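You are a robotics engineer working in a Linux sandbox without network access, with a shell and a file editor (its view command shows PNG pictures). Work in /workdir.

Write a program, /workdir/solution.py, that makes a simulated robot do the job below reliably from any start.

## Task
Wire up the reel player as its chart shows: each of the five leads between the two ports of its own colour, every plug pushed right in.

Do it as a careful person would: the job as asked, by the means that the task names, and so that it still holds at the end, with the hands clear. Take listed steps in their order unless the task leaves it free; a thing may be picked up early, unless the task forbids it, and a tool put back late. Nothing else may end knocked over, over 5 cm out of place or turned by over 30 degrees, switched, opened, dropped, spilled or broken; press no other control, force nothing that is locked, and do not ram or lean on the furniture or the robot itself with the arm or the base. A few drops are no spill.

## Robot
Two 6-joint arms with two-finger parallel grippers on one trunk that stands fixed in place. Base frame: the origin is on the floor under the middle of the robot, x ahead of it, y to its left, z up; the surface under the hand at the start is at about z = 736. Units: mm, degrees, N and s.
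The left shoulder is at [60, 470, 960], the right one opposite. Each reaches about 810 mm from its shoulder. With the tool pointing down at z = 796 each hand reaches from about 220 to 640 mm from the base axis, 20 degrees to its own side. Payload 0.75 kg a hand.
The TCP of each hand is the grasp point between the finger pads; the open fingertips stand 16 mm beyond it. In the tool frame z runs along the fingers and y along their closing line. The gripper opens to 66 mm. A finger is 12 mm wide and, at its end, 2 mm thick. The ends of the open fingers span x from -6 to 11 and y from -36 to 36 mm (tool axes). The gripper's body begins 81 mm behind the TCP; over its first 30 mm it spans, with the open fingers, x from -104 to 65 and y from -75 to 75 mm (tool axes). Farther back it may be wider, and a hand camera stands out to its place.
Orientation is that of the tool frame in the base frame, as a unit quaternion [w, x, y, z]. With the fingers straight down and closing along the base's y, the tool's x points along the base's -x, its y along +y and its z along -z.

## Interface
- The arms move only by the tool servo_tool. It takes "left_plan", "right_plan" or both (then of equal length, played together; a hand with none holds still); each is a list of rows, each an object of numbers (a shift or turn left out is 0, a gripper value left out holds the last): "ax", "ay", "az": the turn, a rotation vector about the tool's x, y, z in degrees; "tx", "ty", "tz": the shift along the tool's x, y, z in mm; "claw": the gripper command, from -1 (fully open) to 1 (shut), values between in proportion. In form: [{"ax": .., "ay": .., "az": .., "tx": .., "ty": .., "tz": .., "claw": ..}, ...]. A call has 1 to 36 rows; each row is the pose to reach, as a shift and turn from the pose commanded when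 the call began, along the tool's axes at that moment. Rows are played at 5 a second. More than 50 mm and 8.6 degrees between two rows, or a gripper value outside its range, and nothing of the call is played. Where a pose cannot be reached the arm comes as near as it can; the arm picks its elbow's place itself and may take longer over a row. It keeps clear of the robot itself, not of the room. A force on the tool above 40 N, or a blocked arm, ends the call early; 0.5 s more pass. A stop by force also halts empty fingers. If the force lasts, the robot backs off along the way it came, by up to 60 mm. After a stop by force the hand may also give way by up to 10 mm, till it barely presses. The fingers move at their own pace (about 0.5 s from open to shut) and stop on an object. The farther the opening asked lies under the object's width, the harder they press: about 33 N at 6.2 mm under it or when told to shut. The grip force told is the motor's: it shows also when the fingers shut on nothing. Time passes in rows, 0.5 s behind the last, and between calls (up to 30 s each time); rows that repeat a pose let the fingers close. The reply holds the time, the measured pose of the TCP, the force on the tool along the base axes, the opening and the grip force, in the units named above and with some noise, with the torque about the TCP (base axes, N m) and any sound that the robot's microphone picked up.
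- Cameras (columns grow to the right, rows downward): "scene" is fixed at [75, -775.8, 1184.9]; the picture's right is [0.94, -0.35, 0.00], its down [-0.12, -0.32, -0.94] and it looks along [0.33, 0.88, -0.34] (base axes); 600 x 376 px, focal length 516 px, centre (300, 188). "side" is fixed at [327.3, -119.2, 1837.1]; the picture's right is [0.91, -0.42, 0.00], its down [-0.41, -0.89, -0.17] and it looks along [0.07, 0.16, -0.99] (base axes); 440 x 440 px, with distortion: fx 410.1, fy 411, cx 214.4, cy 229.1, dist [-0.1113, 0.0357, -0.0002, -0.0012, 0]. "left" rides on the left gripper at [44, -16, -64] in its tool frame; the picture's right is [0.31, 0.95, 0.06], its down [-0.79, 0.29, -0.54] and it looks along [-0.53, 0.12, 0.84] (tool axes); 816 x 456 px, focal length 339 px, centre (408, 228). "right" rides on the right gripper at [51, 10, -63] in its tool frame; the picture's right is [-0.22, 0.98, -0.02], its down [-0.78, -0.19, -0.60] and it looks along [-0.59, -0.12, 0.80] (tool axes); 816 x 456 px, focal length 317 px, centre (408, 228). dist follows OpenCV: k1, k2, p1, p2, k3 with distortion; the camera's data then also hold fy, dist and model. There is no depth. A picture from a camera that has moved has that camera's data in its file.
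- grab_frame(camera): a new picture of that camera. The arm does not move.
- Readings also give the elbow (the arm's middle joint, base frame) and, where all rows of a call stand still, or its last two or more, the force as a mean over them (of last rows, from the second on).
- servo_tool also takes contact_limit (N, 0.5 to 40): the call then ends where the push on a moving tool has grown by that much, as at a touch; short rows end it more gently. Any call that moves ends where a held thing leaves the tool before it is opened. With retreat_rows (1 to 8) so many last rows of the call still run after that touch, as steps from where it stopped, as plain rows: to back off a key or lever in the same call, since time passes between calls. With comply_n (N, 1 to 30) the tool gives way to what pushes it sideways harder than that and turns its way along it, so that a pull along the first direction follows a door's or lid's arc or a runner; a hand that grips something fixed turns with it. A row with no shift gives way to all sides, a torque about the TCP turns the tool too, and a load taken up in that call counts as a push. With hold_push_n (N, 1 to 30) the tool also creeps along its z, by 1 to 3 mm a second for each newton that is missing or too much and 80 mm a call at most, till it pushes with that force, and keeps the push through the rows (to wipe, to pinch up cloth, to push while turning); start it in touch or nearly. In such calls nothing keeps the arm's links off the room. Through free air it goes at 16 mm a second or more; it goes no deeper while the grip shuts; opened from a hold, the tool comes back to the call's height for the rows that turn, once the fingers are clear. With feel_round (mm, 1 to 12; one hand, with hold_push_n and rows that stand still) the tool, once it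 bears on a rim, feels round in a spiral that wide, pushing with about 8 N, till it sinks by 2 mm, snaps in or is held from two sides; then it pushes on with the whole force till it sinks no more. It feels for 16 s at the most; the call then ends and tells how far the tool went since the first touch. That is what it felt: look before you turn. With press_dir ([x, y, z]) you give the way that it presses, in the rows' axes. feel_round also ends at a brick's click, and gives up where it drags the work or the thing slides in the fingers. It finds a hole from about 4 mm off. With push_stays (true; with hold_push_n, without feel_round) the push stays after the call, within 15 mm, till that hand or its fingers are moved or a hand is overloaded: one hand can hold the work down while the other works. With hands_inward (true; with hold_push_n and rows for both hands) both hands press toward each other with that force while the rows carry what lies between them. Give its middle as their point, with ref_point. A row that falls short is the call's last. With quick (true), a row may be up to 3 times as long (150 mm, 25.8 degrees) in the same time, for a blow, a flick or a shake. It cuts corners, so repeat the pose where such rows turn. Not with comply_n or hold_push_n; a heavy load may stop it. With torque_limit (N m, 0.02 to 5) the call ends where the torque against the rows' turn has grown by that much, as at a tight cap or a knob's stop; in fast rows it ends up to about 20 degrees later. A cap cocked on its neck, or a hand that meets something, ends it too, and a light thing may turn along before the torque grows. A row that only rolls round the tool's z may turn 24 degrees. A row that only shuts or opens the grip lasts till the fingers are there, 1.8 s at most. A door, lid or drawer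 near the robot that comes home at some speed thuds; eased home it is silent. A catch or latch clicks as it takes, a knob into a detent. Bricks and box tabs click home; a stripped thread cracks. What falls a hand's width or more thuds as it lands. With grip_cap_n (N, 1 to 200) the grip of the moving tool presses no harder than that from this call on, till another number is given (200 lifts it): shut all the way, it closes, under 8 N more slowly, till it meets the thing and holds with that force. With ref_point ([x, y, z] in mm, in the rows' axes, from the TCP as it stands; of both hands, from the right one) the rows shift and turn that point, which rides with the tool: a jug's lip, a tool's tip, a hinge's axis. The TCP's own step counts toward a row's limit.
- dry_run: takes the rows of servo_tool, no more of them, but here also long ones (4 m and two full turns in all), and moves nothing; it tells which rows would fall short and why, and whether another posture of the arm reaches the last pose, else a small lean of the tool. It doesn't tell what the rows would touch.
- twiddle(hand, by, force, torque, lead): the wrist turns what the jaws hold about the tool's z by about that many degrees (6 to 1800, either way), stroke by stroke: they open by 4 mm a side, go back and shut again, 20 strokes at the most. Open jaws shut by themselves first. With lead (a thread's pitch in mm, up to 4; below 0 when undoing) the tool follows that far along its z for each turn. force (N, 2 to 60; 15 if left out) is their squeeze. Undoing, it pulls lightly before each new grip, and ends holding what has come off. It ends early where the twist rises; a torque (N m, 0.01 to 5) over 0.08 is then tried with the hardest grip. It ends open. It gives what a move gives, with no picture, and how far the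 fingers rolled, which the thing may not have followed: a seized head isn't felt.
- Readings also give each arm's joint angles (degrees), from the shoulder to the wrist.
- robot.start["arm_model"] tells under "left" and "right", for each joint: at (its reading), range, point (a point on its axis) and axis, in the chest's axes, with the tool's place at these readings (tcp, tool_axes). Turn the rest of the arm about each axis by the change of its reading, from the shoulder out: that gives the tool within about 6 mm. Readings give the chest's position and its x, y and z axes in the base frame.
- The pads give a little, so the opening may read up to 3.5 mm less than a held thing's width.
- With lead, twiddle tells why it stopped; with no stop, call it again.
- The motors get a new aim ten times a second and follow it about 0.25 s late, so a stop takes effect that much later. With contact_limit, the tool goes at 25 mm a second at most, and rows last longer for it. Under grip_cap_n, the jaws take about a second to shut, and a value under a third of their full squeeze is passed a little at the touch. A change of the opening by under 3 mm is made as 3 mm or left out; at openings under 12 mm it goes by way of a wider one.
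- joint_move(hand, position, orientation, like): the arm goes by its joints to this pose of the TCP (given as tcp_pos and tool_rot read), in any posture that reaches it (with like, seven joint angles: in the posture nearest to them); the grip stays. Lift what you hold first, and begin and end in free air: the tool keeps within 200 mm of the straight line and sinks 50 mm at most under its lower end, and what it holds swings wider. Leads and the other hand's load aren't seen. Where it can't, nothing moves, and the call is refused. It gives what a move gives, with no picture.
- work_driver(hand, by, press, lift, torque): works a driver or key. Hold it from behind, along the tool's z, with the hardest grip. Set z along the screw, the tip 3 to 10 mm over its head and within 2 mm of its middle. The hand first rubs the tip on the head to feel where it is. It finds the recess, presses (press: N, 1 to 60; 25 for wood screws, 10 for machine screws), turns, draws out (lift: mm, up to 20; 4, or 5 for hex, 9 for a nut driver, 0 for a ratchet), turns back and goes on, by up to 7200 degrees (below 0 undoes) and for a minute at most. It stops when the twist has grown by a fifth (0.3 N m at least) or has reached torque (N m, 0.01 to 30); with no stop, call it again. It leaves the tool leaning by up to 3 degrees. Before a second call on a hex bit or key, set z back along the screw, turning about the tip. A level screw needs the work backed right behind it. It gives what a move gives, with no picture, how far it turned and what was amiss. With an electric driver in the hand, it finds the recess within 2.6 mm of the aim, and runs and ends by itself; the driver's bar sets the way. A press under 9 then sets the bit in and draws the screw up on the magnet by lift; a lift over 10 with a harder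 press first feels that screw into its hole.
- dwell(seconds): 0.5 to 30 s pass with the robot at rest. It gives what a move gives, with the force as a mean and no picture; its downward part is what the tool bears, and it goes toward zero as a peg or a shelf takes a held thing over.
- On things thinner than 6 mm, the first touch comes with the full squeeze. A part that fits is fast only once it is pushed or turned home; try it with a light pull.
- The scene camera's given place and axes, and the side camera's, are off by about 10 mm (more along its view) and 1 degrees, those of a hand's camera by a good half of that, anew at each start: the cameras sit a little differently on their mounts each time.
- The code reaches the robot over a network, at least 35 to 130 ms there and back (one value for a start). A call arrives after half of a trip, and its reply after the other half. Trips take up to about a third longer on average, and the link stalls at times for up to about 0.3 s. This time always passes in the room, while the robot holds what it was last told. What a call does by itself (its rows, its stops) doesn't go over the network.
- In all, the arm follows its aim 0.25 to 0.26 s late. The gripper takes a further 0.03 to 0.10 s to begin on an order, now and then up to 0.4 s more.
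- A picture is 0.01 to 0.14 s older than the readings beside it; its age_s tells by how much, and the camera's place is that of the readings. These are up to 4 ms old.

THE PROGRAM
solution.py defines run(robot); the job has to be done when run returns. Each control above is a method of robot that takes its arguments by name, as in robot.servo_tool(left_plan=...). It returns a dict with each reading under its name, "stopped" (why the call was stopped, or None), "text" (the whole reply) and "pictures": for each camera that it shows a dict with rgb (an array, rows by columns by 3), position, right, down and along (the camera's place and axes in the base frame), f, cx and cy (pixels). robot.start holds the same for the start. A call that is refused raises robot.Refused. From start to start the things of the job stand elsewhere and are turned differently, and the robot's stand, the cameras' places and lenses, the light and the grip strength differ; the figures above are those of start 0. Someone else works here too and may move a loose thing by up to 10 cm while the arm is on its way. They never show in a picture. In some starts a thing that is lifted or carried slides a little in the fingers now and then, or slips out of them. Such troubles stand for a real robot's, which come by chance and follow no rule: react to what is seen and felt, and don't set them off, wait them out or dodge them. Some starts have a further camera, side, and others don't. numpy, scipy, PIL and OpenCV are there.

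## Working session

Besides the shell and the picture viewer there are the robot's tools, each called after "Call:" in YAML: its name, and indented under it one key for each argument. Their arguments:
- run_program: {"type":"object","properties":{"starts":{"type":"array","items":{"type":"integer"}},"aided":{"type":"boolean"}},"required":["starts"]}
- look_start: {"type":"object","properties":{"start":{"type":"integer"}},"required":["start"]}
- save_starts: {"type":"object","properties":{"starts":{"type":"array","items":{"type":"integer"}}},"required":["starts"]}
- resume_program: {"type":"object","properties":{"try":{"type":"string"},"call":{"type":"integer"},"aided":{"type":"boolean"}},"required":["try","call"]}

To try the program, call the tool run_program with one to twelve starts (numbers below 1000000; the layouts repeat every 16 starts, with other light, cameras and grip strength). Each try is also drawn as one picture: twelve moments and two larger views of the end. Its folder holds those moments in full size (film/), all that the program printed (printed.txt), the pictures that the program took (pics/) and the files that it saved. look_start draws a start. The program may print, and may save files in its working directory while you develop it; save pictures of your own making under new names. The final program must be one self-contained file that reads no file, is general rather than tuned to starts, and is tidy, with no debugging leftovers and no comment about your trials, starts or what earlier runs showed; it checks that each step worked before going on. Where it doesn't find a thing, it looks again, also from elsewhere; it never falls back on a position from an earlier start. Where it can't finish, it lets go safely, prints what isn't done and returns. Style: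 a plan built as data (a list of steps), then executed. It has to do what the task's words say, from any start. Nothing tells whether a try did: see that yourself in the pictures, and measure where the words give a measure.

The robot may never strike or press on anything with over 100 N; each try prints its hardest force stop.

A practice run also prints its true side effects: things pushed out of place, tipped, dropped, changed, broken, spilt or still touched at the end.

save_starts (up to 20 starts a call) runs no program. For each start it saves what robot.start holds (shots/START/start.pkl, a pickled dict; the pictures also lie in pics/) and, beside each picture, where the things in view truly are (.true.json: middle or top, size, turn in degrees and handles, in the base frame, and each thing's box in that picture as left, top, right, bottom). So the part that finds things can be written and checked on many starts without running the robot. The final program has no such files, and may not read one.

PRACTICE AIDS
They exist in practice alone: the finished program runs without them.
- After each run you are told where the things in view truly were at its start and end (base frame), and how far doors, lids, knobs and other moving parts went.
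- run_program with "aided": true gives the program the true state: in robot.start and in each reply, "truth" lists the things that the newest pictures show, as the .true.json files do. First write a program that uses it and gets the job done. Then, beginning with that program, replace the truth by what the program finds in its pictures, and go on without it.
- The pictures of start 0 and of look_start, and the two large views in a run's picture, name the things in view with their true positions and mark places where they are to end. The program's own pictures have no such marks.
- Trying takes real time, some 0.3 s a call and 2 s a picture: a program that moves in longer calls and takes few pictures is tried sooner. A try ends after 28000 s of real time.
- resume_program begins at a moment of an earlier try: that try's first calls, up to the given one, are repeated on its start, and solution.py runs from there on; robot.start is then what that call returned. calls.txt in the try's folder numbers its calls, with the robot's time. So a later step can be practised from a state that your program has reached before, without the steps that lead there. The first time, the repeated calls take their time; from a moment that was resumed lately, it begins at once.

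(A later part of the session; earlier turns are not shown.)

```bash
cd /workdir && wc -l src/* && cat src/50_arm.py && cat lg sm
```

```text
  151 src/10_geometry.py
   72 src/20_pictures.py
   65 src/25_fingers.py
  105 src/30_ports.py
  110 src/35_calibration.py
  195 src/40_plugs.py
  124 src/45_spotting.py
  164 src/50_arm.py
   92 src/55_bench.py
  295 src/60_handling.py
  420 src/70_job.py
 1793 total
# ---------------------------------------------------------------- arms

FULL_OPENING = 66.0
# The joints are soft, so each one's aim has to lead it:
SAG = np.radians([0, 2.2, 1.46, 1.96, 0.83, 0]) / 1000  # against the arm's weight, for each millimetre of lever,
STICK = np.radians([0.14, 0.14, 0.32, 0.16, 0.18, 0.12])  # against its friction,
DRAG = np.radians([0, 1.31, 0.09, 0.46, 0.48, 0]) / 1000  # which grows with that lever,
GIVE = np.radians([0.8, 0.33, 0.2, 0.85, 0.45, 1.0]) / 1000  # and for each N mm of further load.
AIM_NOISE = np.repeat([0.65, 0.003], 3)  # an aim is off by about this much, in millimetres and radians
MOST_LEAD = 75.0  # an arm that trails its aim by much more counts as blocked


class Setback(Exception):
    """A step did not work out."""


class Stopped(Setback):
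    """The robot ended a move early."""


class Arm:
    """One arm. Poses given to it and told by it are true ones: the readings, corrected by its calibration."""

    def __init__(self, robot, name):
        self.robot, self.name = robot, name
        self.side = 1 if name == "left" else -1
        self.model = self.chain = Chain(robot.start["arm_model"][name], np.array(robot.start["chest position"]))
        self.correction = np.zeros(len(CORRECTION_SPREAD))
        self.mount = self.told_mount = between(self.chain.tool, told_camera(robot.start["pictures"][name]))
        self.tint = np.ones(3, np.float32)
        self.twin, self.clicked = None, False
        self.trim = np.zeros(6)  # further lead against the pull of a cable
        self.read(robot.start)
        self.aim, self.goal, self.heading = self.lead(self.joints), self.joints, np.zeros(6)

    def read(self, reply):
        w, x, y, z = reply[self.name + "_tool_rot"]
        told = pose_from_axes(reply[self.name + "_tcp_pos"], Rotation.from_quat([x, y, z, w]).as_matrix().T)
        self.posture = list(reply[self.name + "_joint angles"])
        rounded = np.radians(self.posture)[self.chain.moving]
        exact = self.chain.inverse(told, rounded)
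        self.joints = rounded if exact is None else exact
        self.opening = reply[self.name + "_width"]
        self.force = np.array(reply[self.name + "_ft_force"])
        self.clicked |= "snap" in (reply.get("heard") or "")

    @property
    def tool(self):
        return self.model.forward(self.joints)

    @property
    def miss(self):
        return distance(self.tool, self.model.forward(self.goal))

    def mirrored(self, x, y, z, yaw=0, pitch=0, roll=0):
        """A pose that is given for the left arm, for this one."""
        return tool_pose((x, self.side * y, z), self.side * yaw, pitch, self.side * roll)

    def look(self):
        self.read(self.robot.dwell(seconds=0.5))
        return View(self, self.robot.grab_frame(camera=self.name)["pictures"][self.name])

    def lead(self, joints, heading=0.0, force=(0, 0, 0)):
        """The aim that brings the joints here, when they come with this heading and the tool pushes with this force."""
        levers = self.model.jacobian(joints)[:3]
        friction = (STICK + DRAG * abs(levers[2])) * heading
        return self.chain.forward(joints + self.trim + SAG * levers[2] + friction + GIVE * (force @ levers))

    def bearable(self, force):
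        """The push, slanted away from the shoulder by as much as the soft first joint needs."""
        for slant in np.arange(0, 1, 0.02):
            slanted = force + self.side * slant * np.cross(force, (0, 0, 1))
            if distance(self.lead(self.joints, force=slanted), self.chain.forward(self.joints)) < MOST_LEAD:
                break
        return slanted

    def rest(self):
        """Commands the pose that holds the arm where it is, so that later shifts start from a known aim."""
        self.aim = self.lead(self.joints)
        x, y, z, w = Rotation.from_matrix(self.aim[:3, :3]).as_quat().tolist()
        with contextlib.suppress(self.robot.Refused):
            self.read(self.robot.joint_move(
                hand=self.name, position=self.aim[:3, 3].tolist(), orientation=[w, x, y, z], like=self.posture))
        self.goal, self.heading = self.joints, np.zeros(6)

    def play(self, aims, opening=None):
        for first in range(0, len(aims), 36):
            rows = []
            for aim in aims[first:first + 36]:
                step = unscrew(between(self.aim, aim)) / DEGREES
                rows.append(dict(zip(("tx", "ty", "tz", "ax", "ay", "az"), step.round(4).tolist())))
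                if opening is not None:
                    rows[-1]["claw"] = float(1 - 2 * opening / FULL_OPENING)
            try:
                reply = self.robot.servo_tool(**{self.name + "_plan": rows})
            except self.robot.Refused as refusal:
                self.rest()
                raise Setback(f"a move was refused: {refusal}") from refusal
            self.aim = aim
            self.read(reply)
            if reply["stopped"] or "out of reach" in reply["text"]:
                dbg(' STOPPED', str(reply["stopped"])[:90]) #DBG
                self.rest()
                self.twin.rest()  # a stop changes the aims of both arms
                raise Stopped(reply["stopped"] or "a pose was out of reach")

    def set_fingers(self, opening):
        self.play([self.aim] * 4, opening)

    def follow(self, path, opening=None, force=(0, 0, 0)):
        aims, last = [self.aim], self.joints
        for joints in path:
            self.heading = np.clip(self.heading + (joints - last) / np.radians(0.06), -1, 1)
            self.goal = last = joints
            aims += straight_line(aims[-1], self.lead(joints, self.heading, force), 40)
        self.play(aims[1:], opening)

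    def reach(self, goal, joints):
        joints = self.model.inverse(goal, joints)
        if joints is None:
            raise Setback("a pose is out of reach")
        return joints

    def ease(self, goal):
        """By how many degrees the arm keeps from a stretched elbow and from a straight or rolled-over wrist."""
        joints = self.model.inverse(goal, self.chain.zero)
        if joints is None:
            return -100.0
        elbow, roll, wrist = np.degrees(joints[2:5])
        return min(elbow - 28, (100 - abs(roll)) / 2, wrist - 10)

    def strain(self, goal, direction):
        """How ill the arm is placed for a push in this direction: by the force that its friction takes up,
        by the force that a small error in its aim makes, and by the lever on its soft first joint."""
        joints = self.model.inverse(goal, self.chain.zero)
        if joints is None:
            return 45.0
        jacobian = self.model.jacobian(joints)
        inverse = np.linalg.pinv(jacobian)
        drag = (STICK + DRAG * abs(jacobian[2])) / GIVE @ abs(inverse[:, :3] @ direction)
        jitter = np.linalg.norm((inverse.T / GIVE @ inverse)[:2] * AIM_NOISE)
        return min(45.0, drag / 2 + jitter / 4 + abs(jacobian[:3, 0] @ direction) / 40)

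    def way_to(self, goal, pace):
        """Joint angles that take the TCP straight to the goal, while the wrist's joints turn evenly."""
        start, end, path = self.model.forward(self.goal), self.reach(goal, self.chain.zero), []
        count = 2 + int(max(distance(start, goal), 360 * abs(end - self.goal).max()) / pace)
        for part in (1 - np.cos(np.linspace(0, np.pi, count + 1)[1:])) / 2:
            joints, place = self.goal + part * (end - self.goal), (start + part * (goal - start))[:3, 3]
            for _ in range(3):
                error = place - self.model.forward(joints)[:3, 3]
                joints[:3] += np.linalg.lstsq(self.model.jacobian(joints)[:3, :3], error, rcond=0.02)[0]
            path.append(joints)
        return path

    def travel(self, goal, opening=None):
        self.follow(self.way_to(goal, 25.0), opening)

    def move(self, goal, opening=None, pace=15.0, force=(0, 0, 0)):
        """Shifts and turns the tool evenly to the goal, by pace millimetres a row."""
        path = [self.goal]
        for frame in straight_line(self.model.forward(self.goal), goal, pace):
            path.append(self.reach(frame, path[-1]))
        self.follow(path[1:], opening, force)
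#!/bin/bash
# lg RUN from to
awk -v a=$2 -v b=$3 '{n=substr($1,2)+0} n>=a && n<=b' /workdir/runs/$1*/dbg.txt | cut -c1-170
#!/bin/bash
for r in "$@"; do d=$(ls -d /workdir/runs/${r}*); for e in $d; do echo "== $(basename $e) $(tail -1 $e/dbg.txt | cut -d']' -f1)]"; cat $e/printed.txt; grep -E "SETBACK|STOPPED|RELAY|False" $e/dbg.txt | sed -E 's/ [0-9]+s\]/]/; s/stopped in row ([0-9]+) \((.)[a-z]* hand\): the force on the tool passed its limit at ([0-9]+).*/r\1 \2 \3N/; s/SETBACK /!/; s/  +/ /g' | cut -c1-75 | tr '\n' ' '; echo; done; done
```

```bash
cd /workdir && cat src/55_bench.py src/60_handling.py
```

```text
# ---------------------------------------------------------------- the bench

DEVICE_HEIGHT, DEVICE_DEPTH, END_DEVICE_HALF_WIDTH = 74.0, 110.0, 38.0
FINGERTIP = np.array([FINGER_MIDDLE, 0, FINGER_END])
FINGER_SECTIONS = np.array([(-81, 22, 4, 40), (-30, 20, 4, 22), (16, 5, 0, 2)])  # z, half width, inner and outer y
FINGER_ROOM = 7.0  # between a plug and each open finger


def hand_points(arm, opening):
    """Points on the fingers, the camera and the near end of the gripper's body, in the tool frame."""
    depths = np.linspace(-81, 16, 30)
    half, inner, outer = (np.interp(depths, FINGER_SECTIONS[:, 0], sizes) for sizes in FINGER_SECTIONS.T[1:])
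    finger = np.array([lattice(np.linspace(-x, x, 5), np.linspace(near, far, 4), [z])
                       for x, near, far, z in zip(half, inner, outer, depths)]) + [FINGER_MIDDLE, opening / 2, 0]
    camera = arm.mount[:3, 3] + lattice(*[np.linspace(-12, 12, 4)] * 3)
    body = lattice(np.linspace(-104, 65, 18), np.linspace(-75, 75, 16), [-81])
    return np.vstack([part.reshape(-1, 3) for part in (finger, finger * [1, -1, 1], camera, body)])


class Bench:
    """The table with the row of devices. The row's frame lies on the table, in the line of their fronts."""

    def __init__(self, ports):
        places = np.array([port.frame[:3, 3] for port in ports])
        self.ports = ports
        self.scale = np.sort(np.linalg.norm(np.diff(places, axis=0), axis=1))[:4].mean() / PORT_PITCH
        self.row = raised(pose(places.mean(axis=0), angles(ports[0].frame)[0]), -PORT_HEIGHT * self.scale)
        self.table = self.row[2, 3]
        self.left, self.right = within(self.row, places[[0, -1]])[:, 1]
        self.kinds = {colour: PlugKind(colour, self.scale) for colour in COLOURS}

    def mate(self, port):
        return next(other for other in self.ports if other.colour == port.colour and other is not port)

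    def blocks(self, but):
        """Opposite corners, in the row's frame, of the devices and of the plugs that stick out of them."""
        end = END_DEVICE_HALF_WIDTH * self.scale
        yield (0, self.right - end, -50), (DEVICE_DEPTH, self.left + end, DEVICE_HEIGHT * self.scale)
        for port in self.ports:
            if port.taken and port is not but:
                for part in self.kinds[port.colour].parts[:3]:
                    corners = within(self.row, carry(port.frame, part))
                    yield corners.min(axis=0) - [0, 0, 100], corners.max(axis=0)

    def clearance(self, points, but=None):
        """How far the points keep from the devices, and from the plugs in all ports but one."""
        points = within(self.row, points)
        return min(np.maximum(low - points, points - high).max(axis=-1).min() for low, high in self.blocks(but))

    def may_lie_at(self, frame):
        place = carry(frame, BODY)
        x, y, _ = within(self.row, place)
        return x < 45 and self.right - 190 < y < self.left + 130 and self.clearance([place + [0, 0, 55]]) > 0

    def loose_plugs(self, view, colour, known=()):
        """The plugs of this colour that the picture shows lying on the table."""
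        def sight_line(frame):
            return unit(within(view.camera, carry(frame, BODY)))

        ray = view.tool[:3, :3] @ [-0.3, 0, 1]
        centre = view.camera[:3, 3] + ray * (self.table - view.camera[2, 3]) / ray[2]
        seated = [sight_line(port.frame) for port in self.ports if port.taken and port.colour == colour]
        return [match for match in spot_plugs(view, self.kinds[colour], self.table, centre, 210, known)
                if self.may_lie_at(match.frame)
                and all(np.linalg.norm(sight_line(match.frame) - line) > 0.06 for line in seated)]

    def shadow(self, port, frame):
        """From 0 to 1: how much the cable out of this port hangs over a plug that lies in this frame."""
        x, y, _ = within(port.frame, carry(frame, BODY))
        return np.exp(-(y / 30) ** 2) * np.clip((x + 190) / 120, 0, 1)

    def buries(self, port, frame):
        """Whether a plug in this port would keep the fingers from one that lies in this frame."""
        x, y, _ = within(port.frame, carry(frame, BODY))
        return x > -75 and abs(y) < 42

    def free_spots(self, views, colour, near):
        """Frames in which to lay a plug down, facing the row: first those clear of other leads and near a place."""
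        places = carry(self.row, lattice(np.arange(-220, -40), np.arange(self.right - 40, self.left + 40), [2.0]))[:, :, 0]
        clutter = np.full(places.shape[:2], 0.3)
        for view in views:
            rgb, shown = plan_view(view, places)
            leads = np.any([lead_mask(rgb, other) > 0.6 for other in COLOURS if other != colour], axis=0)
            clutter[shown & ~leads] = 0
        clutter = ndimage.gaussian_filter(clutter, (16, 14))
        lying = pose((16, 0, self.kinds[colour].height / 2 - 2))
        rated = []
        for place, cluttered in zip(*(grid[40:-30:20, 30:-30:15].reshape(-1, *grid.shape[2:]) for grid in (places, clutter))):
            spot = pose(place, angles(self.row)[0]) @ lying
            shade = sum(self.shadow(port, spot) for port in self.ports if port.taken)
            rated.append((30 * cluttered + shade + distance(spot, near) / 250, spot))
        return [spot for _, spot in sorted(rated, key=lambda pair: pair[0])]
# ---------------------------------------------------------------- handling a plug

CRUISE = 105.0  # height of the fingertips over the table on the way,
CARRY = 66.0  # and with a plug between them
BODY_GRIPS = (-13, -17, -21)  # places along a plug
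LEANS, MOST_LEAN = (0, 18), 25.0  # of the hand, about the plug's axis
BLOCKED, TAUT = 7.0, 25.0  # a hand that falls short by more has met something, or is held back by a lead
ENTERED = 2.5  # a tip this deep is past the lead-in of the port
RIM_PUSH, LEAD_IN_PUSH, PUSHES = 12.0, 20.0, (22.0, 27.0, 33.0)
POKES = ((0, 0), (0, 0), (0, -1.5), (0, 1.5), (1.5, 0), (-1.5, 0), (0, -3), (0, 3))


@dataclass
class Grip:
    """One way to hold a plug: with which hand, at what pitch of the fingers, and where along the plug."""
    hand: "Hand"
    kind: PlugKind
    pitch: float
    along: float
    lean: float  # at its port, the hand may be rolled about a round plug

    @property
    def opening(self):
        return (self.kind.width if self.along in BODY_GRIPS else 6.0) + 2 * FINGER_ROOM

    def tool(self, frame=pose(), lean=0.0, up=0.0):
        """The tool's pose with the fingertips level with the underside of a plug in this frame, or so far up."""
        if not self.kind.round and abs(tipped := angles(frame)[2]) > 8:
            lean = np.clip(tipped, -MOST_LEAN, MOST_LEAN)
            up += FINGER_ROOM * abs(np.sin(np.radians(lean)))
        height = up + FINGER_HALF_WIDTH * abs(np.sin(np.radians(self.pitch))) - self.kind.height / 2
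        place = level(frame @ pose((self.along, 0, 0))) @ pose(roll=lean)
        return place @ tool_pose((0, 0, height), pitch=self.pitch) @ pose(-FINGERTIP)

    def comfort(self, *frames, port=None):
        """The least comfort of the hand, with the plug lying in any of these frames or sticking in this port."""
        tools = [self.tool(frame) for frame in frames] + ([self.tool(port.frame, self.lean)] if port else [])
        return min(self.hand.comfort(tool, self.opening, port) for tool in tools)

    def merit(self, *frames, port=None):
        """Best is a roomy, upright grip near the plug's front, in which the arm pushes well at the port."""
        comfort = self.comfort(*frames, port=port)
        strain = self.hand.arm.strain(self.tool(port.frame, self.lean), port.frame[:3, 0]) if port and comfort > -50 else 0
        oddness = abs(self.pitch - 33) / 4 + abs(self.along + 13) / 2 + abs(self.lean) / 5
        return min(comfort, 3 * comfort - 8, 15) - strain - oddness


class Hand:
    """An arm at work on the bench."""

    def __init__(self, arm, bench):
        self.arm, self.bench = arm, bench
        self.grip = None
        self.held = None  # the plug in the tool's frame
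        self.push = 0.0

    def clearance(self, tool, opening, but=None):
        return self.bench.clearance(carry(tool, hand_points(self.arm, opening)), but)

    def comfort(self, tool, opening, but=None):
        """Below zero, the pose is out of reach or too close to a device or a plug."""
        return min(self.arm.ease(tool), 4 * (self.clearance(tool, opening, but) - 1))

    def no_lower_than(self, tool, height):
        return raised(tool, max(0, self.bench.table + height - carry(tool, FINGERTIP)[2]))

    def rise(self, height=CRUISE):
        if distance(self.no_lower_than(self.arm.tool, height), self.arm.tool) > 8:
            self.arm.move(self.no_lower_than(self.arm.tool, height))

    def go(self, tool):
        """Takes the empty hand there; on a long way it keeps above everything."""
        if distance(self.arm.tool, tool) > 90 or np.linalg.norm(unscrew(between(self.arm.tool, tool))[3:]) > 0.6:
            self.rise()
            if distance(self.no_lower_than(tool, CRUISE), tool) > 8:
                self.arm.travel(self.no_lower_than(tool, CRUISE), FULL_OPENING)
        self.arm.travel(tool, FULL_OPENING)

    def stand(self, frame, pitch, height, side=0):
        """A pose that shows the frame's origin just short of the fingertips, as near to the one asked for as may be."""
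        changes = itertools.product((0, 20, 40), range(-40, 41, 5), (0, -20, 20, -45, 45, -90, 90))
        for lift, lean, yaw in sorted(changes, key=lambda change: np.abs(change).sum()):
            back = (height + lift) * np.tan(np.radians(min(pitch + lean + 8, 42)))
            tool = tool_pose((-back, side, height + lift), pitch=pitch + lean) @ pose(-FINGERTIP)
            tool = level(frame) @ pose(yaw=yaw) @ tool
            if pitch + lean <= 55 and self.arm.ease(tool) > 0 and self.clearance(tool, FULL_OPENING) > 7:
                return tool
        raise Setback("there is no place to look from")

    def look_at(self, frame, pitch, height, side=0):
        self.go(self.stand(frame, pitch, height, side))
        return self.arm.look()

    def look_at_port(self, port, pitch):
        """Near pictures of a port, and its sightings in them; a plug that sticks in it hides it."""
        views = [self.look_at(port.frame @ pose((-8, 0, 0)), pitch, 28, side) for side in (16, -16)]
        return views, [seen for view in views for seen in sight_ports(view) if distance(pose(seen.place), port.frame) < 15]

    def measure_port(self, port, pitch):
        """The port's frame as this hand sees it when it is turned as for plugging."""
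        _, sightings = self.look_at_port(port, pitch)
        frame = refined_frame(port, sightings, self.bench.scale) if sightings else port.frame
        dbg(' port', len(sightings), within(port.frame, frame[:3, 3])) #DBG
        return frame

    def measure_plug(self, kind, frame, pitch):
        """A loose plug's frame, seen from close by from above and from both sides; None if it isn't there."""
        views = []
        for lean, height, side in ((min(pitch, 10), 64, 0), (pitch, 52, 20), (pitch, 52, -20)):
            views.append(self.look_at(frame @ kind.middle, lean, height, side))
            match = kind.fit(views, frame, (3, 3, 2, 12, 5, 5))
            dbg(' plug', six(between(frame, match.frame)), '%.2f %.2f' % (match.support, match.visible)) #DBG
            if match.support > 0.45:
                frame = match.frame
        dbg(' lies', six(between(self.bench.row, frame))) #DBG
        REC.note(plug=(kind.colour, frame)) #DBG
        return frame if match.support > 0.52 else None

    def part_cables(self, grip, frame, side):
        """Slips the shut fingers in from one side to just over a plug, so that they open with no cable between them."""
        height = np.ptp(carry(frame, grip.kind.parts[0])[:, 2]) / 2 + grip.kind.height / 2
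        beside = grip.tool(level(frame) @ pose((0, 10 * side, 0)), up=height + 8)
        self.rise()
        self.arm.set_fingers(0)
        self.arm.travel(self.no_lower_than(beside, CRUISE - 20))
        self.arm.move(beside, pace=8)
        self.arm.move(grip.tool(frame, up=height + 3.3), pace=2.5)
        self.arm.set_fingers(grip.opening)

    def take(self, grip, frame, lean=0.0):
        """Lowers the open fingers over a plug and shuts them."""
        arm, kind, goal = self.arm, grip.kind, grip.tool(frame, lean)
        self.grip, self.push = grip, 0.0
        arm.move(goal, pace=2.5)
        if 2.5 < arm.miss < BLOCKED:
            arm.trim += arm.goal - arm.joints
            arm.move(goal)
        match = kind.fit([arm.look()], frame, (1.0, 1.0, 0.5, 10, 2, 2))
        dbg(' astride', carry(arm.tool, FINGERTIP) - carry(goal, FINGERTIP), arm.force.round(), six(between(frame, match.frame)), '%.2f' % match.support) #DBG
        frame = match.frame if match.support > 0.6 else frame
        if arm.miss > BLOCKED:
            raise Setback("something keeps the fingers from the plug")
        if arm.miss > 2:
            self.relax()
        arm.set_fingers(0)
        lying = grip.tool() @ between(arm.tool, frame)
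        rolled = kind.round or abs(arm.opening + 0.7 - kind.width) > 0.7
        self.held = between(grip.tool(), pose(lying[:3, 3] * [1, 0, 1], *angles(lying) * [0, 1, rolled]))
        dbg(' shut', arm.opening, '%.1f' % (arm.opening - kind.width), six(grip.tool() @ self.held)) #DBG
        if not self.holds_something():
            raise Setback("the fingers shut on nothing")

    def holds_something(self):
        return self.held is not None and self.arm.opening > 1.5

    def draw_back(self, way):
        """Draws the held plug back by at least so much, from under cables and from under the plugs in the ports."""
        drawn = level(self.arm.tool @ self.held) @ pose((-way, 0, 0))
        ends = carry(between(self.bench.row, drawn), [(self.grip.kind.tip, 0, 0), (-40, 0, 0)])
        back = np.clip(ends[:, 0].max() + 50, 0, 130)
        self.arm.trim = np.zeros(6)
        self.arm.move(raised(self.arm.tool, 8), pace=4)
        self.arm.move(pose(self.bench.row[:3, :3] @ [-back, 0, 6] - way * drawn[:3, 0]) @ self.arm.tool, pace=7)

    def lift(self):
        self.draw_back(18)
        self.rise(CARRY)

    def carry_over(self, tool):
        """Takes the held plug to over this pose of the tool, in stages, so as to notice a lead that draws tight."""
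        path = self.arm.way_to(self.no_lower_than(tool, CARRY), pace=10)
        for first in range(0, len(path), 4):
            self.arm.follow(path[first:first + 4])
            dbg('    miss %.0f' % self.arm.miss, self.arm.force.round()) if self.arm.miss > 6 else None #DBG
            if self.arm.miss > TAUT:
                self.arm.follow(path[first::-1])
                raise Setback("the lead is caught")

    def measure_hold(self):
        """Sees how the plug sits in the fingers now, and tells whether they hold it alone."""
        kind, view = self.grip.kind, self.arm.look()
        if not self.holds_something():
            raise Setback("the plug has slipped out")
        near = kind.fit([view], self.held, (1.0, 0.3, 0.8, 12 if kind.round else 2, 3, 0.7), held=True)
        far = kind.fit([view], self.held, (5, 0.3, 3, 12, 10, 0.7), held=True)
        match = far if far.support > max(near.support + 0.06, 0.6) and far.visible > 0.5 else near
        if match.support > 0.45:
            self.held = match.frame
        dbg(' held', six(self.grip.tool() @ match.frame), '%.2f %.2f' % (near.support, far.support), 'COVERED' * int(kind.covered(view, self.held))) #DBG
        REC.note(held=(kind.colour, self.held)) #DBG
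        width = np.ptp(carry(self.held, kind.parts[0])[:, 1])
        return abs(self.arm.opening + 1.0 - width) < 2.7 and not kind.covered(view, self.held)

    def check_hold(self, socket):
        if self.comfort(self.holding(socket), self.arm.opening) < -4:
            raise Setback("the plug sits badly in the fingers")

    def holding(self, frame):
        """The tool's pose that brings the held plug into this frame, or a round one into its line."""
        roll = self.grip.lean + angles(self.grip.tool() @ self.held)[2] if self.grip.kind.round else 0
        return frame @ pose(roll=roll) @ np.linalg.inv(self.held)

    def tip(self, socket):
        """Where the end of the held plug is in the port's frame."""
        return within(socket, carry(self.arm.tool @ self.held, (self.grip.kind.tip, 0, 0)))

    def bring_tip(self, socket, depth, across, pace=2.5, push=0.0):
        goal, self.push = self.holding(socket @ pose((depth - self.grip.kind.tip, *across))), push
        self.arm.move(goal, pace=pace, force=self.arm.bearable(push * socket[:3, 0]))
        if depth > -4: dbg('   ', push, self.tip(socket), angles(between(socket, self.arm.tool @ self.held))[:2], (self.arm.force @ socket[:3, :3]).round().astype(int), 'click' * self.arm.clicked) #DBG
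        return self.tip(socket)[0]

    def strays(self, socket, across, limit=3.0):
        return np.linalg.norm(self.tip(socket)[1:] - across) > limit

    def enter(self, socket, across):
        """Sets the tip into the port's mouth, and pushes till it has slid down the lead-in."""
        self.bring_tip(socket, -11, across, pace=5)
        self.measure_hold()
        self.check_hold(socket)
        for depth in (-8, -6, -4.5, -3):
            self.bring_tip(socket, depth, across)
            if not self.strays(socket, across, 1.8):
                break
            dbg('    trim', self.tip(socket)) #DBG
            self.arm.trim += 0.7 * (self.arm.goal - self.arm.joints)
        depth = self.bring_tip(socket, 1.0, across, pace=1.5)
        while depth < ENTERED and self.push < (RIM_PUSH if depth < 1 else LEAD_IN_PUSH) and not self.strays(socket, across):
            depth = self.bring_tip(socket, depth + 1.5, across, push=self.push + 2)
        if depth < ENTERED:
            self.bring_tip(socket, depth, self.tip(socket)[1:])

    def press(self, socket, most):
        """Pushes along the port's axis, harder where the plug sticks, till it has clicked and goes no deeper."""
        depth, *across = self.tip(socket)
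        push, home = max(self.push, 5), False
        while push <= most + 6 * self.arm.clicked and not home:
            clicked, before = self.arm.clicked, depth
            depth = self.bring_tip(socket, depth + 2, across, push=push)
            push += 3 if depth < before + 0.8 or self.arm.clicked else 1
            home = clicked and depth < before + 0.5
            if depth > self.grip.kind.tip + 4 or self.strays(socket, across):
                break
        dbg(' PRESS', self.grip.kind.colour, self.arm.name, self.grip.pitch, 'push', self.push, self.tip(socket) - [self.grip.kind.tip, 0, 0], self.arm.clicked) #DBG
        self.bring_tip(socket, depth + 0.5, across)

    def loosen(self):
        """Opens the fingers for a moment, so that a plug that has jammed in its port can right itself."""
        self.relax()
        self.arm.set_fingers(self.grip.kind.width + 4)
        self.arm.set_fingers(0)
        self.push = 10.0

    def insert(self, socket, pushes):
        """Puts the held plug into the port, with at most these pushes one after the other; tells whether it clicked."""
        self.arm.clicked, pushes, pokes = False, list(pushes), list(POKES)
        while self.tip(socket)[0] < ENTERED or pushes and not self.arm.clicked:
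            with contextlib.suppress(Stopped):
                if self.tip(socket)[0] >= ENTERED:
                    self.press(socket, pushes.pop(0))
                    if pushes and not self.arm.clicked and self.tip(socket)[0] > 2 * ENTERED:
                        self.loosen()
                elif pokes:
                    self.arm.clicked = False
                    self.enter(socket, pokes.pop(0))
                else:
                    raise Setback("the plug does not go into the port")
            self.push = min(self.push, 14.0)
        return self.arm.clicked

    def relax(self):
        """Takes all push off the hand where it is."""
        self.arm.heading, self.arm.trim = np.zeros((2, 6))
        self.arm.follow([self.arm.joints] * 2)

    def let_go(self):
        """Opens the fingers a little and lifts them clear."""
        arm, grip = self.arm, self.grip
        self.relax()
        arm.set_fingers(grip.opening)
        self.held = self.grip = None
        arm.move(arm.tool @ between(grip.tool(), grip.tool(pose((-4, 0, 0)), up=26)), pace=6)

    def spot_below(self):
        spot = level(self.arm.tool @ np.linalg.inv(self.grip.tool()))
        return raised(spot, self.bench.table + self.grip.kind.height / 2 - spot[2, 3])

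    def put_down(self):
        """Lays the held plug on the table under it, a flat one as flat as may be."""
        goal = self.grip.tool(self.spot_below() @ pose(roll=-angles(self.grip.tool() @ self.held)[2]))
        height = max(0, self.bench.table - carry(goal @ self.held, self.grip.kind.parts[0])[:, 2].min())
        self.arm.move(raised(goal, height + 10), pace=8)
        self.arm.move(raised(goal, height + 0.5), pace=3)
        self.let_go()
        self.rise()
```

```bash
cd /workdir && cat src/70_job.py
```

```text
# ---------------------------------------------------------------- the job

# Poses of the left hand, mirrored for the right one: x, y, z, yaw, pitch, roll.
PARKED = (330, 330, 1000)
FINGER_LOOKOUTS = ((340, 150, 830), (320, 60, 850), (330, 240, 850))
PORT_LOOKOUTS = (
    (350, 260, 930, 10, 15, 0), (380, 250, 890, -30, 25, -15), (370, 170, 900, 25, 35, 15),
    (400, 110, 880, 20, 40, -20), (370, 130, 960, -5, 5, 0), (400, 60, 880, -30, 35, 15),
    (400, 0, 880, -10, 45, 0), (420, 120, 850, 0, 45, 0), (420, 270, 860, 10, 25, 10))
# The same, in the frame of the outermost port that is known so far.
END_LOOKOUTS = ((-115, 0, 90, 0, 25, 0), (-125, 15, 105, 20, 30, 10), (-120, 20, 95, 35, 30, -10), (-140, 35, 110, 25, 25, 0))
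# Looks at the table: how far before the row, how far along it from its right end, yaw, height.
SURVEY = tuple((200 if k % 2 else 120, part, 0, 190) for k, part in enumerate(np.linspace(0.92, 0.04, 8)))
SEARCH = SURVEY + tuple((out, part, yaw, 160) for out, yaw in ((60, 25), (170, -25)) for part in np.linspace(0, 0.9, 5))
BOTTOMED, LATCHED = 0.5, 2.5  # a plug that stands out by less is right in, or at least past its click
ENOUGH_PUSHES, MOST_PUSHES = 3, 5  # on a plug that gives no click


class Job:
    def __init__(self, robot):
        self.arms = [Arm(robot, name) for name in ("left", "right")]
        self.arms[0].twin, self.arms[1].twin = self.arms[::-1]
        self.hands, self.bench = [], None
        self.loose = {colour: [] for colour in COLOURS}  # where plugs were last seen lying
        self.mirages = []  # where a closer look showed no plug
        self.tugs = []  # where cables have been taken hold of
        self.table_views = []
        self.port = None  # the port that is being worked on
        self.checked = set()  # ports whose plugs have been seen right in since a lead was last handled

    def clear_hands(self, but=None):
        for arm in self.arms:
            if arm is not but and distance(arm.tool, arm.mirrored(*PARKED)) > 30:
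                for hand in self.hands:
                    if hand.arm is arm:
                        hand.rise()
                arm.travel(arm.mirrored(*PARKED), FULL_OPENING)

    def use(self, hand):
        self.clear_hands(but=hand.arm)
        return hand

    def look_from(self, arm, stand, frame=pose()):
        self.clear_hands(but=arm)
        arm.travel(frame @ arm.mirrored(*stand), FULL_OPENING)
        return arm.look()

    def find_fingers(self, arm):
        for stand in FINGER_LOOKOUTS:
            views = [self.look_from(arm, stand)]
            for opening in (44, 22, 12):
                arm.set_fingers(opening)
                views.append(arm.look())
            mount = locate_camera(views, arm.told_mount)
            if mount is not None:
                arm.mount = mount
                return
        raise Setback("the fingers don't show in the pictures")

    def follow_row(self, arm, sightings):
        """Adds sightings of the outermost port on this arm's side, and looks past it till no further one shows."""
        last = None
        while len(ports := gather_ports(sightings)) > 2:
            x, y, _ = ports[0].frame[:3, 3] - ports[-1].frame[:3, 3]
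            end = ports[::arm.side][0].frame @ pose(yaw=np.degrees(np.arctan2(-x, y)))
            if last is not None and arm.side * within(last, end[:3, 3])[1] < 50:
                break
            for stand in END_LOOKOUTS:
                if arm.ease(end @ arm.mirrored(*stand)) > 0:
                    sightings += sight_ports(self.look_from(arm, stand, end))
            last = end

    def find_ports(self):
        sightings = []
        for arm in self.arms[::-1]:
            views = [self.look_from(arm, stand) for stand in PORT_LOOKOUTS]
            arm.tint = colour_cast(views)
            sightings += [seen for view in views for seen in sight_ports(view)]
        for arm in self.arms:
            self.follow_row(arm, sightings)
        ports = gather_ports(sightings)
        if len(ports) < 2 * len(COLOURS):
            raise Setback("not all ports were seen")
        if not calibrate(self.arms, ports):
            raise Setback("the sightings of the ports don't agree")
        self.bench = Bench(ports)
        self.hands = [Hand(arm, self.bench) for arm in self.arms]
        dbg('cal', [len(p.sightings) for p in ports], self.bench.scale, six(ports[4].frame)) #DBG
        REC.note(cal=[(a.correction, a.mount, a.tint) for a in self.arms], ports=[(p.colour, p.frame) for p in ports], scale=self.bench.scale) #DBG

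    def look_over(self, place, yaw=0, height=190):
        """A picture of the table round a place, by the hand on that side."""
        hand = self.use(self.hands[int(place[1] < 0)])
        view = hand.look_at(pose(place, angles(self.bench.row)[0] + yaw), 5, height)
        self.table_views.append(view)
        return view

    def table_place(self, out, part):
        return carry(self.bench.row, (-out, self.bench.right + part * (self.bench.left - self.bench.right), 0))

    def find_plugs(self):
        views = [self.look_over(self.table_place(out, part), *how) for out, part, *how in SURVEY]
        for colour in COLOURS:
            matches = distinct([match for view in views for match in self.bench.loose_plugs(view, colour)])
            self.loose[colour] = [match.frame for match in matches if self.bench.kinds[colour].believes(match)][:2]
            dbg(colour, brief(self.bench, matches)) #DBG

    def nearest_first(self, frames, port):
        """Plugs of one lead, first the one that lies on this port's side."""
        toward = port.frame[:3, 3] - self.bench.mate(port).frame[:3, 3]
        return sorted(frames, key=lambda frame: -frame[:3, 3] @ toward)

    def plug_for(self, port):
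        """Where the loose plug for this port was last seen, in a list that is empty if there is none."""
        return [] if port.taken else self.nearest_first(self.loose[port.colour], port)[:1]

    def find_plug(self, port):
        """Where the loose plug for this port lies now."""
        known = self.nearest_first(self.loose[port.colour], port)
        expected = known[0] if known else port.frame @ pose((-100, 0, -35))
        looks = [(self.table_place(out, part), *how) for out, part, *how in SEARCH]
        looks = [(carry(expected, BODY),)] + sorted(looks, key=lambda look: distance(pose(look[0]), expected))
        kind, wanted = self.bench.kinds[port.colour], 1 if self.bench.mate(port).taken else 2
        matches, self.table_views = [], []

        def near(match, frames, reach):
            return any(distance(match.frame, frame) < reach for frame in frames)

        for look in looks:
            with contextlib.suppress(Setback):
                matches = distinct(matches + self.bench.loose_plugs(self.look_over(*look), port.colour, known))
            dbg(' spot', brief(self.bench, matches)) #DBG
            sure = [match for match in matches
                    if (kind.believes(match) or near(match, [expected], 6)) and not near(match, self.mirages, 8)]
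            if len(sure) >= wanted or any(near(match, [expected], 20) for match in sure):
                break
        if not matches:
            raise Setback("no loose plug is to be seen")
        matches = sorted(sure or matches, key=lambda match: (
            near(match, self.mirages, 8), distance(match.frame, expected) / 1000 - match.support))
        frames = self.nearest_first([match.frame for match in matches[:wanted]], port)
        frames += [frame for frame in known[::-1] if distance(frame, frames[0]) > 30]
        self.loose[port.colour] = frames[:wanted]
        return frames[0]

    def measure_plug(self, grip, frame):
        exact = self.use(grip.hand).measure_plug(grip.kind, frame, grip.pitch)
        if exact is None:
            self.mirages.append(frame)
            raise Setback("the plug is not where it was seen")
        return exact

    def grips(self, colour, hands=None, pitches=range(10, 51, 5), places=BODY_GRIPS, leans=LEANS):
        kind = self.bench.kinds[colour]
        choices = itertools.product(hands or self.hands, pitches, places, leans if kind.round else [0])
        return [Grip(hand, kind, pitch, along, -hand.arm.side * lean) for hand, pitch, along, lean in choices]

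    def best_grip(self, colour, *frames, port=None, **choices):
        return max(self.grips(colour, **choices), key=lambda grip: grip.merit(*frames, port=port))

    def spot_for(self, grip, port, near):
        """A free place on the table that this grip reaches, if possible one from which the plug can go to its port."""
        rated = [(onward.merit(port=port), onward) for onward in self.grips(port.colour, places=BODY_GRIPS[:1])]
        good = [onward for merit, onward in rated if merit > max(merit for merit, _ in rated) - 12]
        spots = []
        for spot in self.bench.free_spots(self.table_views, port.colour, near):
            if len(spots) < 80 and grip.comfort(spot) > 2:
                if any(onward.comfort(spot @ pose(yaw=-15), spot @ pose(yaw=15)) > 8 for onward in good):
                    return spot
                spots.append(spot)
        if not spots:
            raise Setback("there is no place to lay the plug down")
        return min(spots, key=lambda spot: distance(spot, port.frame))

    def pick_up(self, grip, frame, port):
        """Lifts a loose plug. If another lead comes with it, it is put down, to be taken from the other side."""
        hand, toward = grip.hand, np.sign(within(level(frame), port.frame[:3, 3])[1])
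        port.awkward = True
        hand.part_cables(grip, frame, -toward if port.snags % 2 else toward)
        hand.take(grip, frame)
        port.awkward = False
        hand.lift()
        if not hand.measure_hold():
            port.snags += 1
            if port.snags % 3:
                self.put_down(hand, port)
                raise Setback("another lead came up with the plug")

    def put_down(self, hand, port):
        self.loose[port.colour][:1] = [hand.spot_below()]
        hand.put_down()

    def drag_out(self, frame, port):
        """Draws a plug that the fingers can't get at into the open by its cable."""
        view = self.look_over(carry(level(frame), (-70, 0, 0)))
        kind, options = self.bench.kinds[port.colour], []
        flat = raised(level(frame), self.bench.table + kind.height / 2 - 2 - frame[2, 3])
        for along, straight in trace_cable(view, kind, flat):
            place = straight @ pose((along, 0, 0))
            tugged = sum(distance(place, tug) < 15 for tug in self.tugs)
            for grip in self.grips(port.colour, pitches=(-10, 5, 20), places=[along], leans=[0]):
                room = min(grip.hand.clearance(grip.tool(straight), grip.opening), 20)
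                merit = 2 * min(grip.comfort(straight), 10) + room + along / 10 - 15 * tugged
                options += [(merit, grip, straight, place)] * int(grip.comfort(straight) > 2)
        if not options:
            raise Setback("neither the plug nor its cable can be reached")
        _, grip, straight, place = max(options, key=lambda option: option[0])
        dbg(' RELAY drag', grip.hand.arm.name, grip.pitch, '%.0f %.0f' % (grip.along, grip.comfort(straight))) #DBG
        self.tugs.append(place)
        self.use(grip.hand).part_cables(grip, straight, 0)
        grip.hand.take(grip, straight)
        grip.hand.draw_back(50)
        self.put_down(grip.hand, port)

    def shift_plug(self, frame, port):
        """Lays a plug that is hard to take, in the way or too far from its port down in a better place."""
        choices = dict(pitches=range(-20, 51, 10), leans=[0])
        grip = self.best_grip(port.colour, frame, **choices)
        if not port.awkward and grip.comfort(frame) > 8:
            halfway = pose((frame[:3, 3] + carry(port.frame, (-140, 0, -35))) / 2)
            self.look_over(halfway[:3, 3])
            frame = self.measure_plug(grip, frame)
            grip = self.best_grip(port.colour, frame, hands=[grip.hand], **choices)
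        if port.awkward or grip.comfort(frame) <= 8:
            port.awkward = False
            self.drag_out(frame, port)
            return
        spot = self.spot_for(grip, port, halfway)
        dbg(' RELAY', grip.hand.arm.name, grip.pitch, grip.along, '%.0f' % grip.comfort(frame), six(between(self.bench.row, spot))[:2]) #DBG
        self.pick_up(grip, frame, port)
        grip.hand.carry_over(grip.tool(spot))
        self.put_down(grip.hand, port)

    def make_room(self, port):
        """Moves the loose plugs away that a plug in this port would shut in."""
        for other in self.bench.ports:
            if other is not port and any(self.bench.buries(port, frame) for frame in self.plug_for(other)):
                self.port = other
                self.checked.clear()
                if self.bench.buries(port, frame := self.find_plug(other)):
                    self.shift_plug(frame, other)

    def plug_in(self, port):
        for _ in range(3):
            frame = self.find_plug(port)
            grip = self.best_grip(port.colour, frame, port=port)
            if grip.comfort(frame, port=port) > 4 and not port.awkward:
                hand = self.use(grip.hand)
                socket = hand.measure_port(port, grip.pitch)
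                frame = self.measure_plug(grip, frame)
                grip = self.best_grip(port.colour, frame, port=port, hands=[hand])
                if grip.comfort(frame, port=port) > 0:
                    break
            self.shift_plug(frame, port)
        else:
            raise Setback("the plug can't be brought within reach")
        dbg(' grip', hand.arm.name, grip.pitch, grip.along, grip.lean, '%.0f %.0f' % (grip.comfort(frame, port=port), grip.merit(frame, port=port))) #DBG
        self.pick_up(grip, frame, port)
        hand.check_hold(socket)
        hand.carry_over(hand.holding(socket @ pose((-grip.kind.tip - 25, 0, 0))))
        hand.measure_hold()
        port.pressed, port.pushes = False, 0
        self.push_in(hand, port, socket)
        del self.loose[port.colour][0]

    def push_in(self, hand, port, socket):
        port.taken = False
        port.pressed |= hand.insert(socket, PUSHES[1:2] if port.pressed else PUSHES)
        port.taken = True
        port.pushes += 1
        hand.let_go()

    def inspect(self, grip, port):
        """The frames of this port and of the plug that sticks in it."""
        kind, hand = grip.kind, self.use(grip.hand)
        views, sightings = hand.look_at_port(port, min(grip.pitch, 25))
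        if sightings:
            port.taken = False
            raise Setback("the plug has come out")
        socket = frame_behind_plug(port, views, [-kind.edge_image(view) for view in views], self.bench.scale)
        guesses = (pose(), pose((-kind.tip / 2, 0, 0)), pose(pitch=12) @ pose((-kind.tip, 0, 0)))
        roll = 20 if kind.round else 2
        matches = [kind.fit(views, socket @ guess, (2, slack, slack, roll, 1 + 3 * slack, 1 + 3 * slack))
                   for guess, slack in zip(guesses, (0.1, 0.1, 2.0))]
        match = max(matches, key=lambda match: match.support - 0.1 * (match is matches[-1]))
        dbg(' seated', port.colour, hand.arm.name, six(between(socket, match.frame)), '%.2f %.2f' % (match.support, match.visible), within(port.frame, socket[:3, 3])) #DBG
        if match.support < 0.4:
            raise Setback("neither the port nor a plug in it is to be seen")
        return socket, match.frame

    def connect(self, port):
        """Sees to it that a plug is right in this port."""
        if port in self.checked:
            return
        self.port = port
        if not port.taken:
            self.checked.clear()
            self.plug_in(port)
        grip = self.best_grip(port.colour, port=port)
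        for _ in range(MOST_PUSHES):
            socket, frame = self.inspect(grip, port)
            gap = -within(socket, frame[:3, 3])[0]
            port.pressed = gap < LATCHED and (port.pressed or gap < BOTTOMED or port.pushes > ENOUGH_PUSHES)
            if port.pressed and gap < BOTTOMED + 0.3 * port.pushes:
                self.checked.add(port)
                return
            self.checked -= {other for other in self.checked if distance(other.frame, port.frame) < 60}
            grip.hand.arm.travel(grip.tool(frame, grip.lean, up=22), grip.opening)
            grip.hand.take(grip, frame, grip.lean)
            self.push_in(grip.hand, port, socket)
        raise Setback("the plug does not go right in")

    def recover(self):
        """Empties the hands: a plug is left in its port if it sticks there, else it is laid on the table."""
        for hand in self.hands:
            with contextlib.suppress(Setback):
                if hand.held is not None:
                    depth, *across = hand.tip(self.port.frame)
                    self.port.taken = depth > ENTERED and np.linalg.norm(across) < 5
                    if not self.port.taken:
                        self.set_aside(hand, self.port)
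            with contextlib.suppress(Setback):
                if hand.grip:
                    hand.let_go()

    def set_aside(self, hand, port):
        with contextlib.suppress(Setback):
            if hand.holds_something():
                hand.lift()
                hand.carry_over(hand.grip.tool(self.spot_for(hand.grip, port, hand.arm.tool)))
        self.loose[port.colour][:1] = [hand.spot_below()]
        if hand.holds_something():
            hand.put_down()

    def order(self):
        """The ports in an order in which a plugged lead covers few loose plugs and does not cross itself.
        Flat plugs come early, before other cables can tip them over."""
        plugs = {port: self.plug_for(port) for port in self.bench.ports}

        def hindrance(port):
            shade = 1.5 * self.bench.kinds[port.colour].round
            shade += sum(self.bench.shadow(port, frame) + 2 * self.bench.buries(port, frame)
                         for other in plugs if other is not port for frame in plugs[other])
            for frame in plugs[port]:
                way = within(port.frame, frame[:3, 3])[1]
                shade += abs(way) / 1000
                for other in plugs.get(self.bench.mate(port), ()):
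                    shade += 3 * (0 < within(port.frame, other[:3, 3])[1] / way < 1)
            return shade

        ports = []
        while plugs:
            ports.append(min(plugs, key=hindrance))
            del plugs[ports[-1]]
        return ports


# ---------------------------------------------------------------- the plan


@dataclass
class Step:
    title: str
    action: object
    arguments: tuple = ()
    tries: int = 2
    needed: bool = True


def survey_plan(job):
    return [*(Step(f"steady the {arm.name} arm", arm.rest) for arm in job.arms),
            *(Step(f"find the {arm.name} fingers", job.find_fingers, (arm,)) for arm in job.arms),
            Step("find the ports", job.find_ports)]


def wiring_plan(job):
    """Each port is connected, and then all are gone over till none has needed a hand."""
    def name(port):
        return f"port {job.bench.ports.index(port) + 1} from the left"

    def connect(port):
        return Step(f"plug the {port.colour} lead into {name(port)}", job.connect, (port,), tries=3)

    plan = []
    for port in job.order():
        plan += [Step(f"make room under {name(port)}", job.make_room, (port,), needed=False), connect(port)]
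    return plan + [connect(port) for port in 3 * job.bench.ports]


def execute(plan, job):
    """Runs the steps, each again after a setback; gives the reason for each one that is not done."""
    undone = {}
    for step in plan:
        for _ in range(step.tries):
            if step.needed and not any(a in job.checked for a in step.arguments): dbg('STEP', *[job.bench.ports.index(a) if isinstance(a, Port) else '' for a in step.arguments], step.title[:18]) #DBG
            if job.bench: REC.note(taken=[p.taken for p in job.bench.ports], loose=job.loose) #DBG
            try:
                step.action(*step.arguments)
                undone.pop(step.title, None)
                break
            except Setback as setback:
                dbg('SETBACK', setback) #DBG
                if step.needed:
                    undone[step.title] = str(setback)
                job.recover()
    return undone


def run(robot):
    robot = Rec(robot) #DBG
    job = Job(robot)
    undone = execute(survey_plan(job), job)
    if job.bench:
        execute([Step("find the plugs", job.find_plugs, needed=False)], job)
        undone |= execute(wiring_plan(job), job)
    else:
        undone["plug in the five leads"] = "the ports were not found"
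    undone |= execute([Step("clear the hands", job.clear_hands)], job)
    for title, reason in undone.items():
        print(f"Not done: {title} ({reason})")
```

```bash
cd /workdir && ./lg 022_start36 640 739 | head -60; tail -12 runs/022_start36*/calls.txt | cut -c1-250
```

```text
[644 857s]  seated white left [-0.1 0.1 0.2 0.1 -0.1 0.3] 0.70 1.00 [-0.3 -0.2 0.4]
[644 857s] STEP 5 plug the green lea
[649 866s]  spot (-17 -314 9 | 0.96 1.00) (-5 -386 9 | 0.93 1.00)
[656 877s]  plug [-0.2 -0.2 0.1 0.1 -0.8 1.9] 0.96 1.00
[659 880s]  plug [-0.4 -0.1 0.2 -0.3 -0.8 -0.5] 0.90 1.00
[662 882s]  plug [0.3 -0.0 -0.1 0.2 1.0 1.5] 0.90 1.00
[662 882s]  lies [-17.4 -314.8 5.3 9.4 -0.9 -2.5]
[662 882s]  RELAY right 20 -13 29 [-84.0 -48.9]
[671 910s]  astride [-0.5 -0.7 -0.4] [-11.0 -5.0 4.0] [-0.1 0.1 0.4 0.3 1.2 1.0] 0.91
[672 912s]  shut 10.6 -0.7 [-1.8 0.0 -0.3 0.0 -0.1 -1.5]
[677 917s]  held [0.9 -0.2 -0.0 -0.0 1.0 2.9] 0.83 0.87 
[696 951s]  spot (-85 -28 45 | 0.91 1.00)
[699 954s]  spot (-85 -28 44 | 0.93 1.00)
[702 957s]  spot (-85 -28 44 | 0.93 1.00)
[705 962s]  spot (-85 -28 44 | 0.93 1.00)
[709 971s]  spot (-85 -28 44 | 0.93 1.00)
[712 976s]  spot (-85 -28 44 | 0.93 1.00)
[716 983s]  spot (-85 -28 44 | 0.93 1.00)
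[720 991s]  spot (-85 -28 44 | 0.93 1.00) (-49 -340 -50 | 0.81 1.00)
[728 1006s]  port 2 [-0.1 0.1 0.3]
[733 1013s]  plug [0.8 0.4 -1.9 -0.8 -6.3 2.3] 0.92 1.00
[736 1016s]  plug [-1.2 -0.2 1.3 0.6 -4.2 1.9] 0.91 1.00
[739 1019s]  plug [-0.2 -0.0 0.2 -0.0 0.7 1.6] 0.84 1.00
[739 1019s]  lies [-85.8 -27.7 5.0 43.4 -10.1 1.2]
[739 1019s]  grip left 10 -17 -18 6 -30
[739 1019s] SETBACK a pose is out of reach
[739 1019s] STEP 5 plug the green lea
[739 1019s]  spot 
[739 1019s]  spot 
[739 1019s]  spot 
[739 1019s]  spot 
[739 1019s]  spot 
[739 1019s]  spot 
[739 1019s]  spot 
[739 1019s]  spot 
[739 1019s]  spot 
[739 1019s]  spot 
[739 1019s]  spot 
[739 1019s]  spot 
[739 1019s]  spot 
[739 1019s]  spot 
[739 1019s]  spot 
[739 1019s]  spot 
[739 1019s]  spot 
[739 1019s]  spot 
[739 1019s]  spot 
[739 1019s] SETBACK no loose plug is to be seen
[739 1019s] STEP 5 plug the green lea
[739 1019s]  spot 
[739 1019s]  spot 
[739 1019s]  spot 
[739 1019s]  spot 
[739 1019s]  spot 
[739 1019s]  spot 
[739 1019s]  spot 
[739 1019s]  spot 
[739 1019s]  spot 
[739 1019s]  spot 
[739 1019s]  spot 
[739 1019s]  spot 
728 1005.9 s grab_frame
729 1007.4 s servo_tool
730 1010.8 s servo_tool
731 1012.0 s servo_tool
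732 1013.0 s dwell
733 1013.1 s grab_frame
734 1014.8 s servo_tool
735 1015.9 s dwell
736 1016.0 s grab_frame
737 1018.0 s servo_tool
738 1019.0 s dwell
739 1019.1 s grab_frame
```

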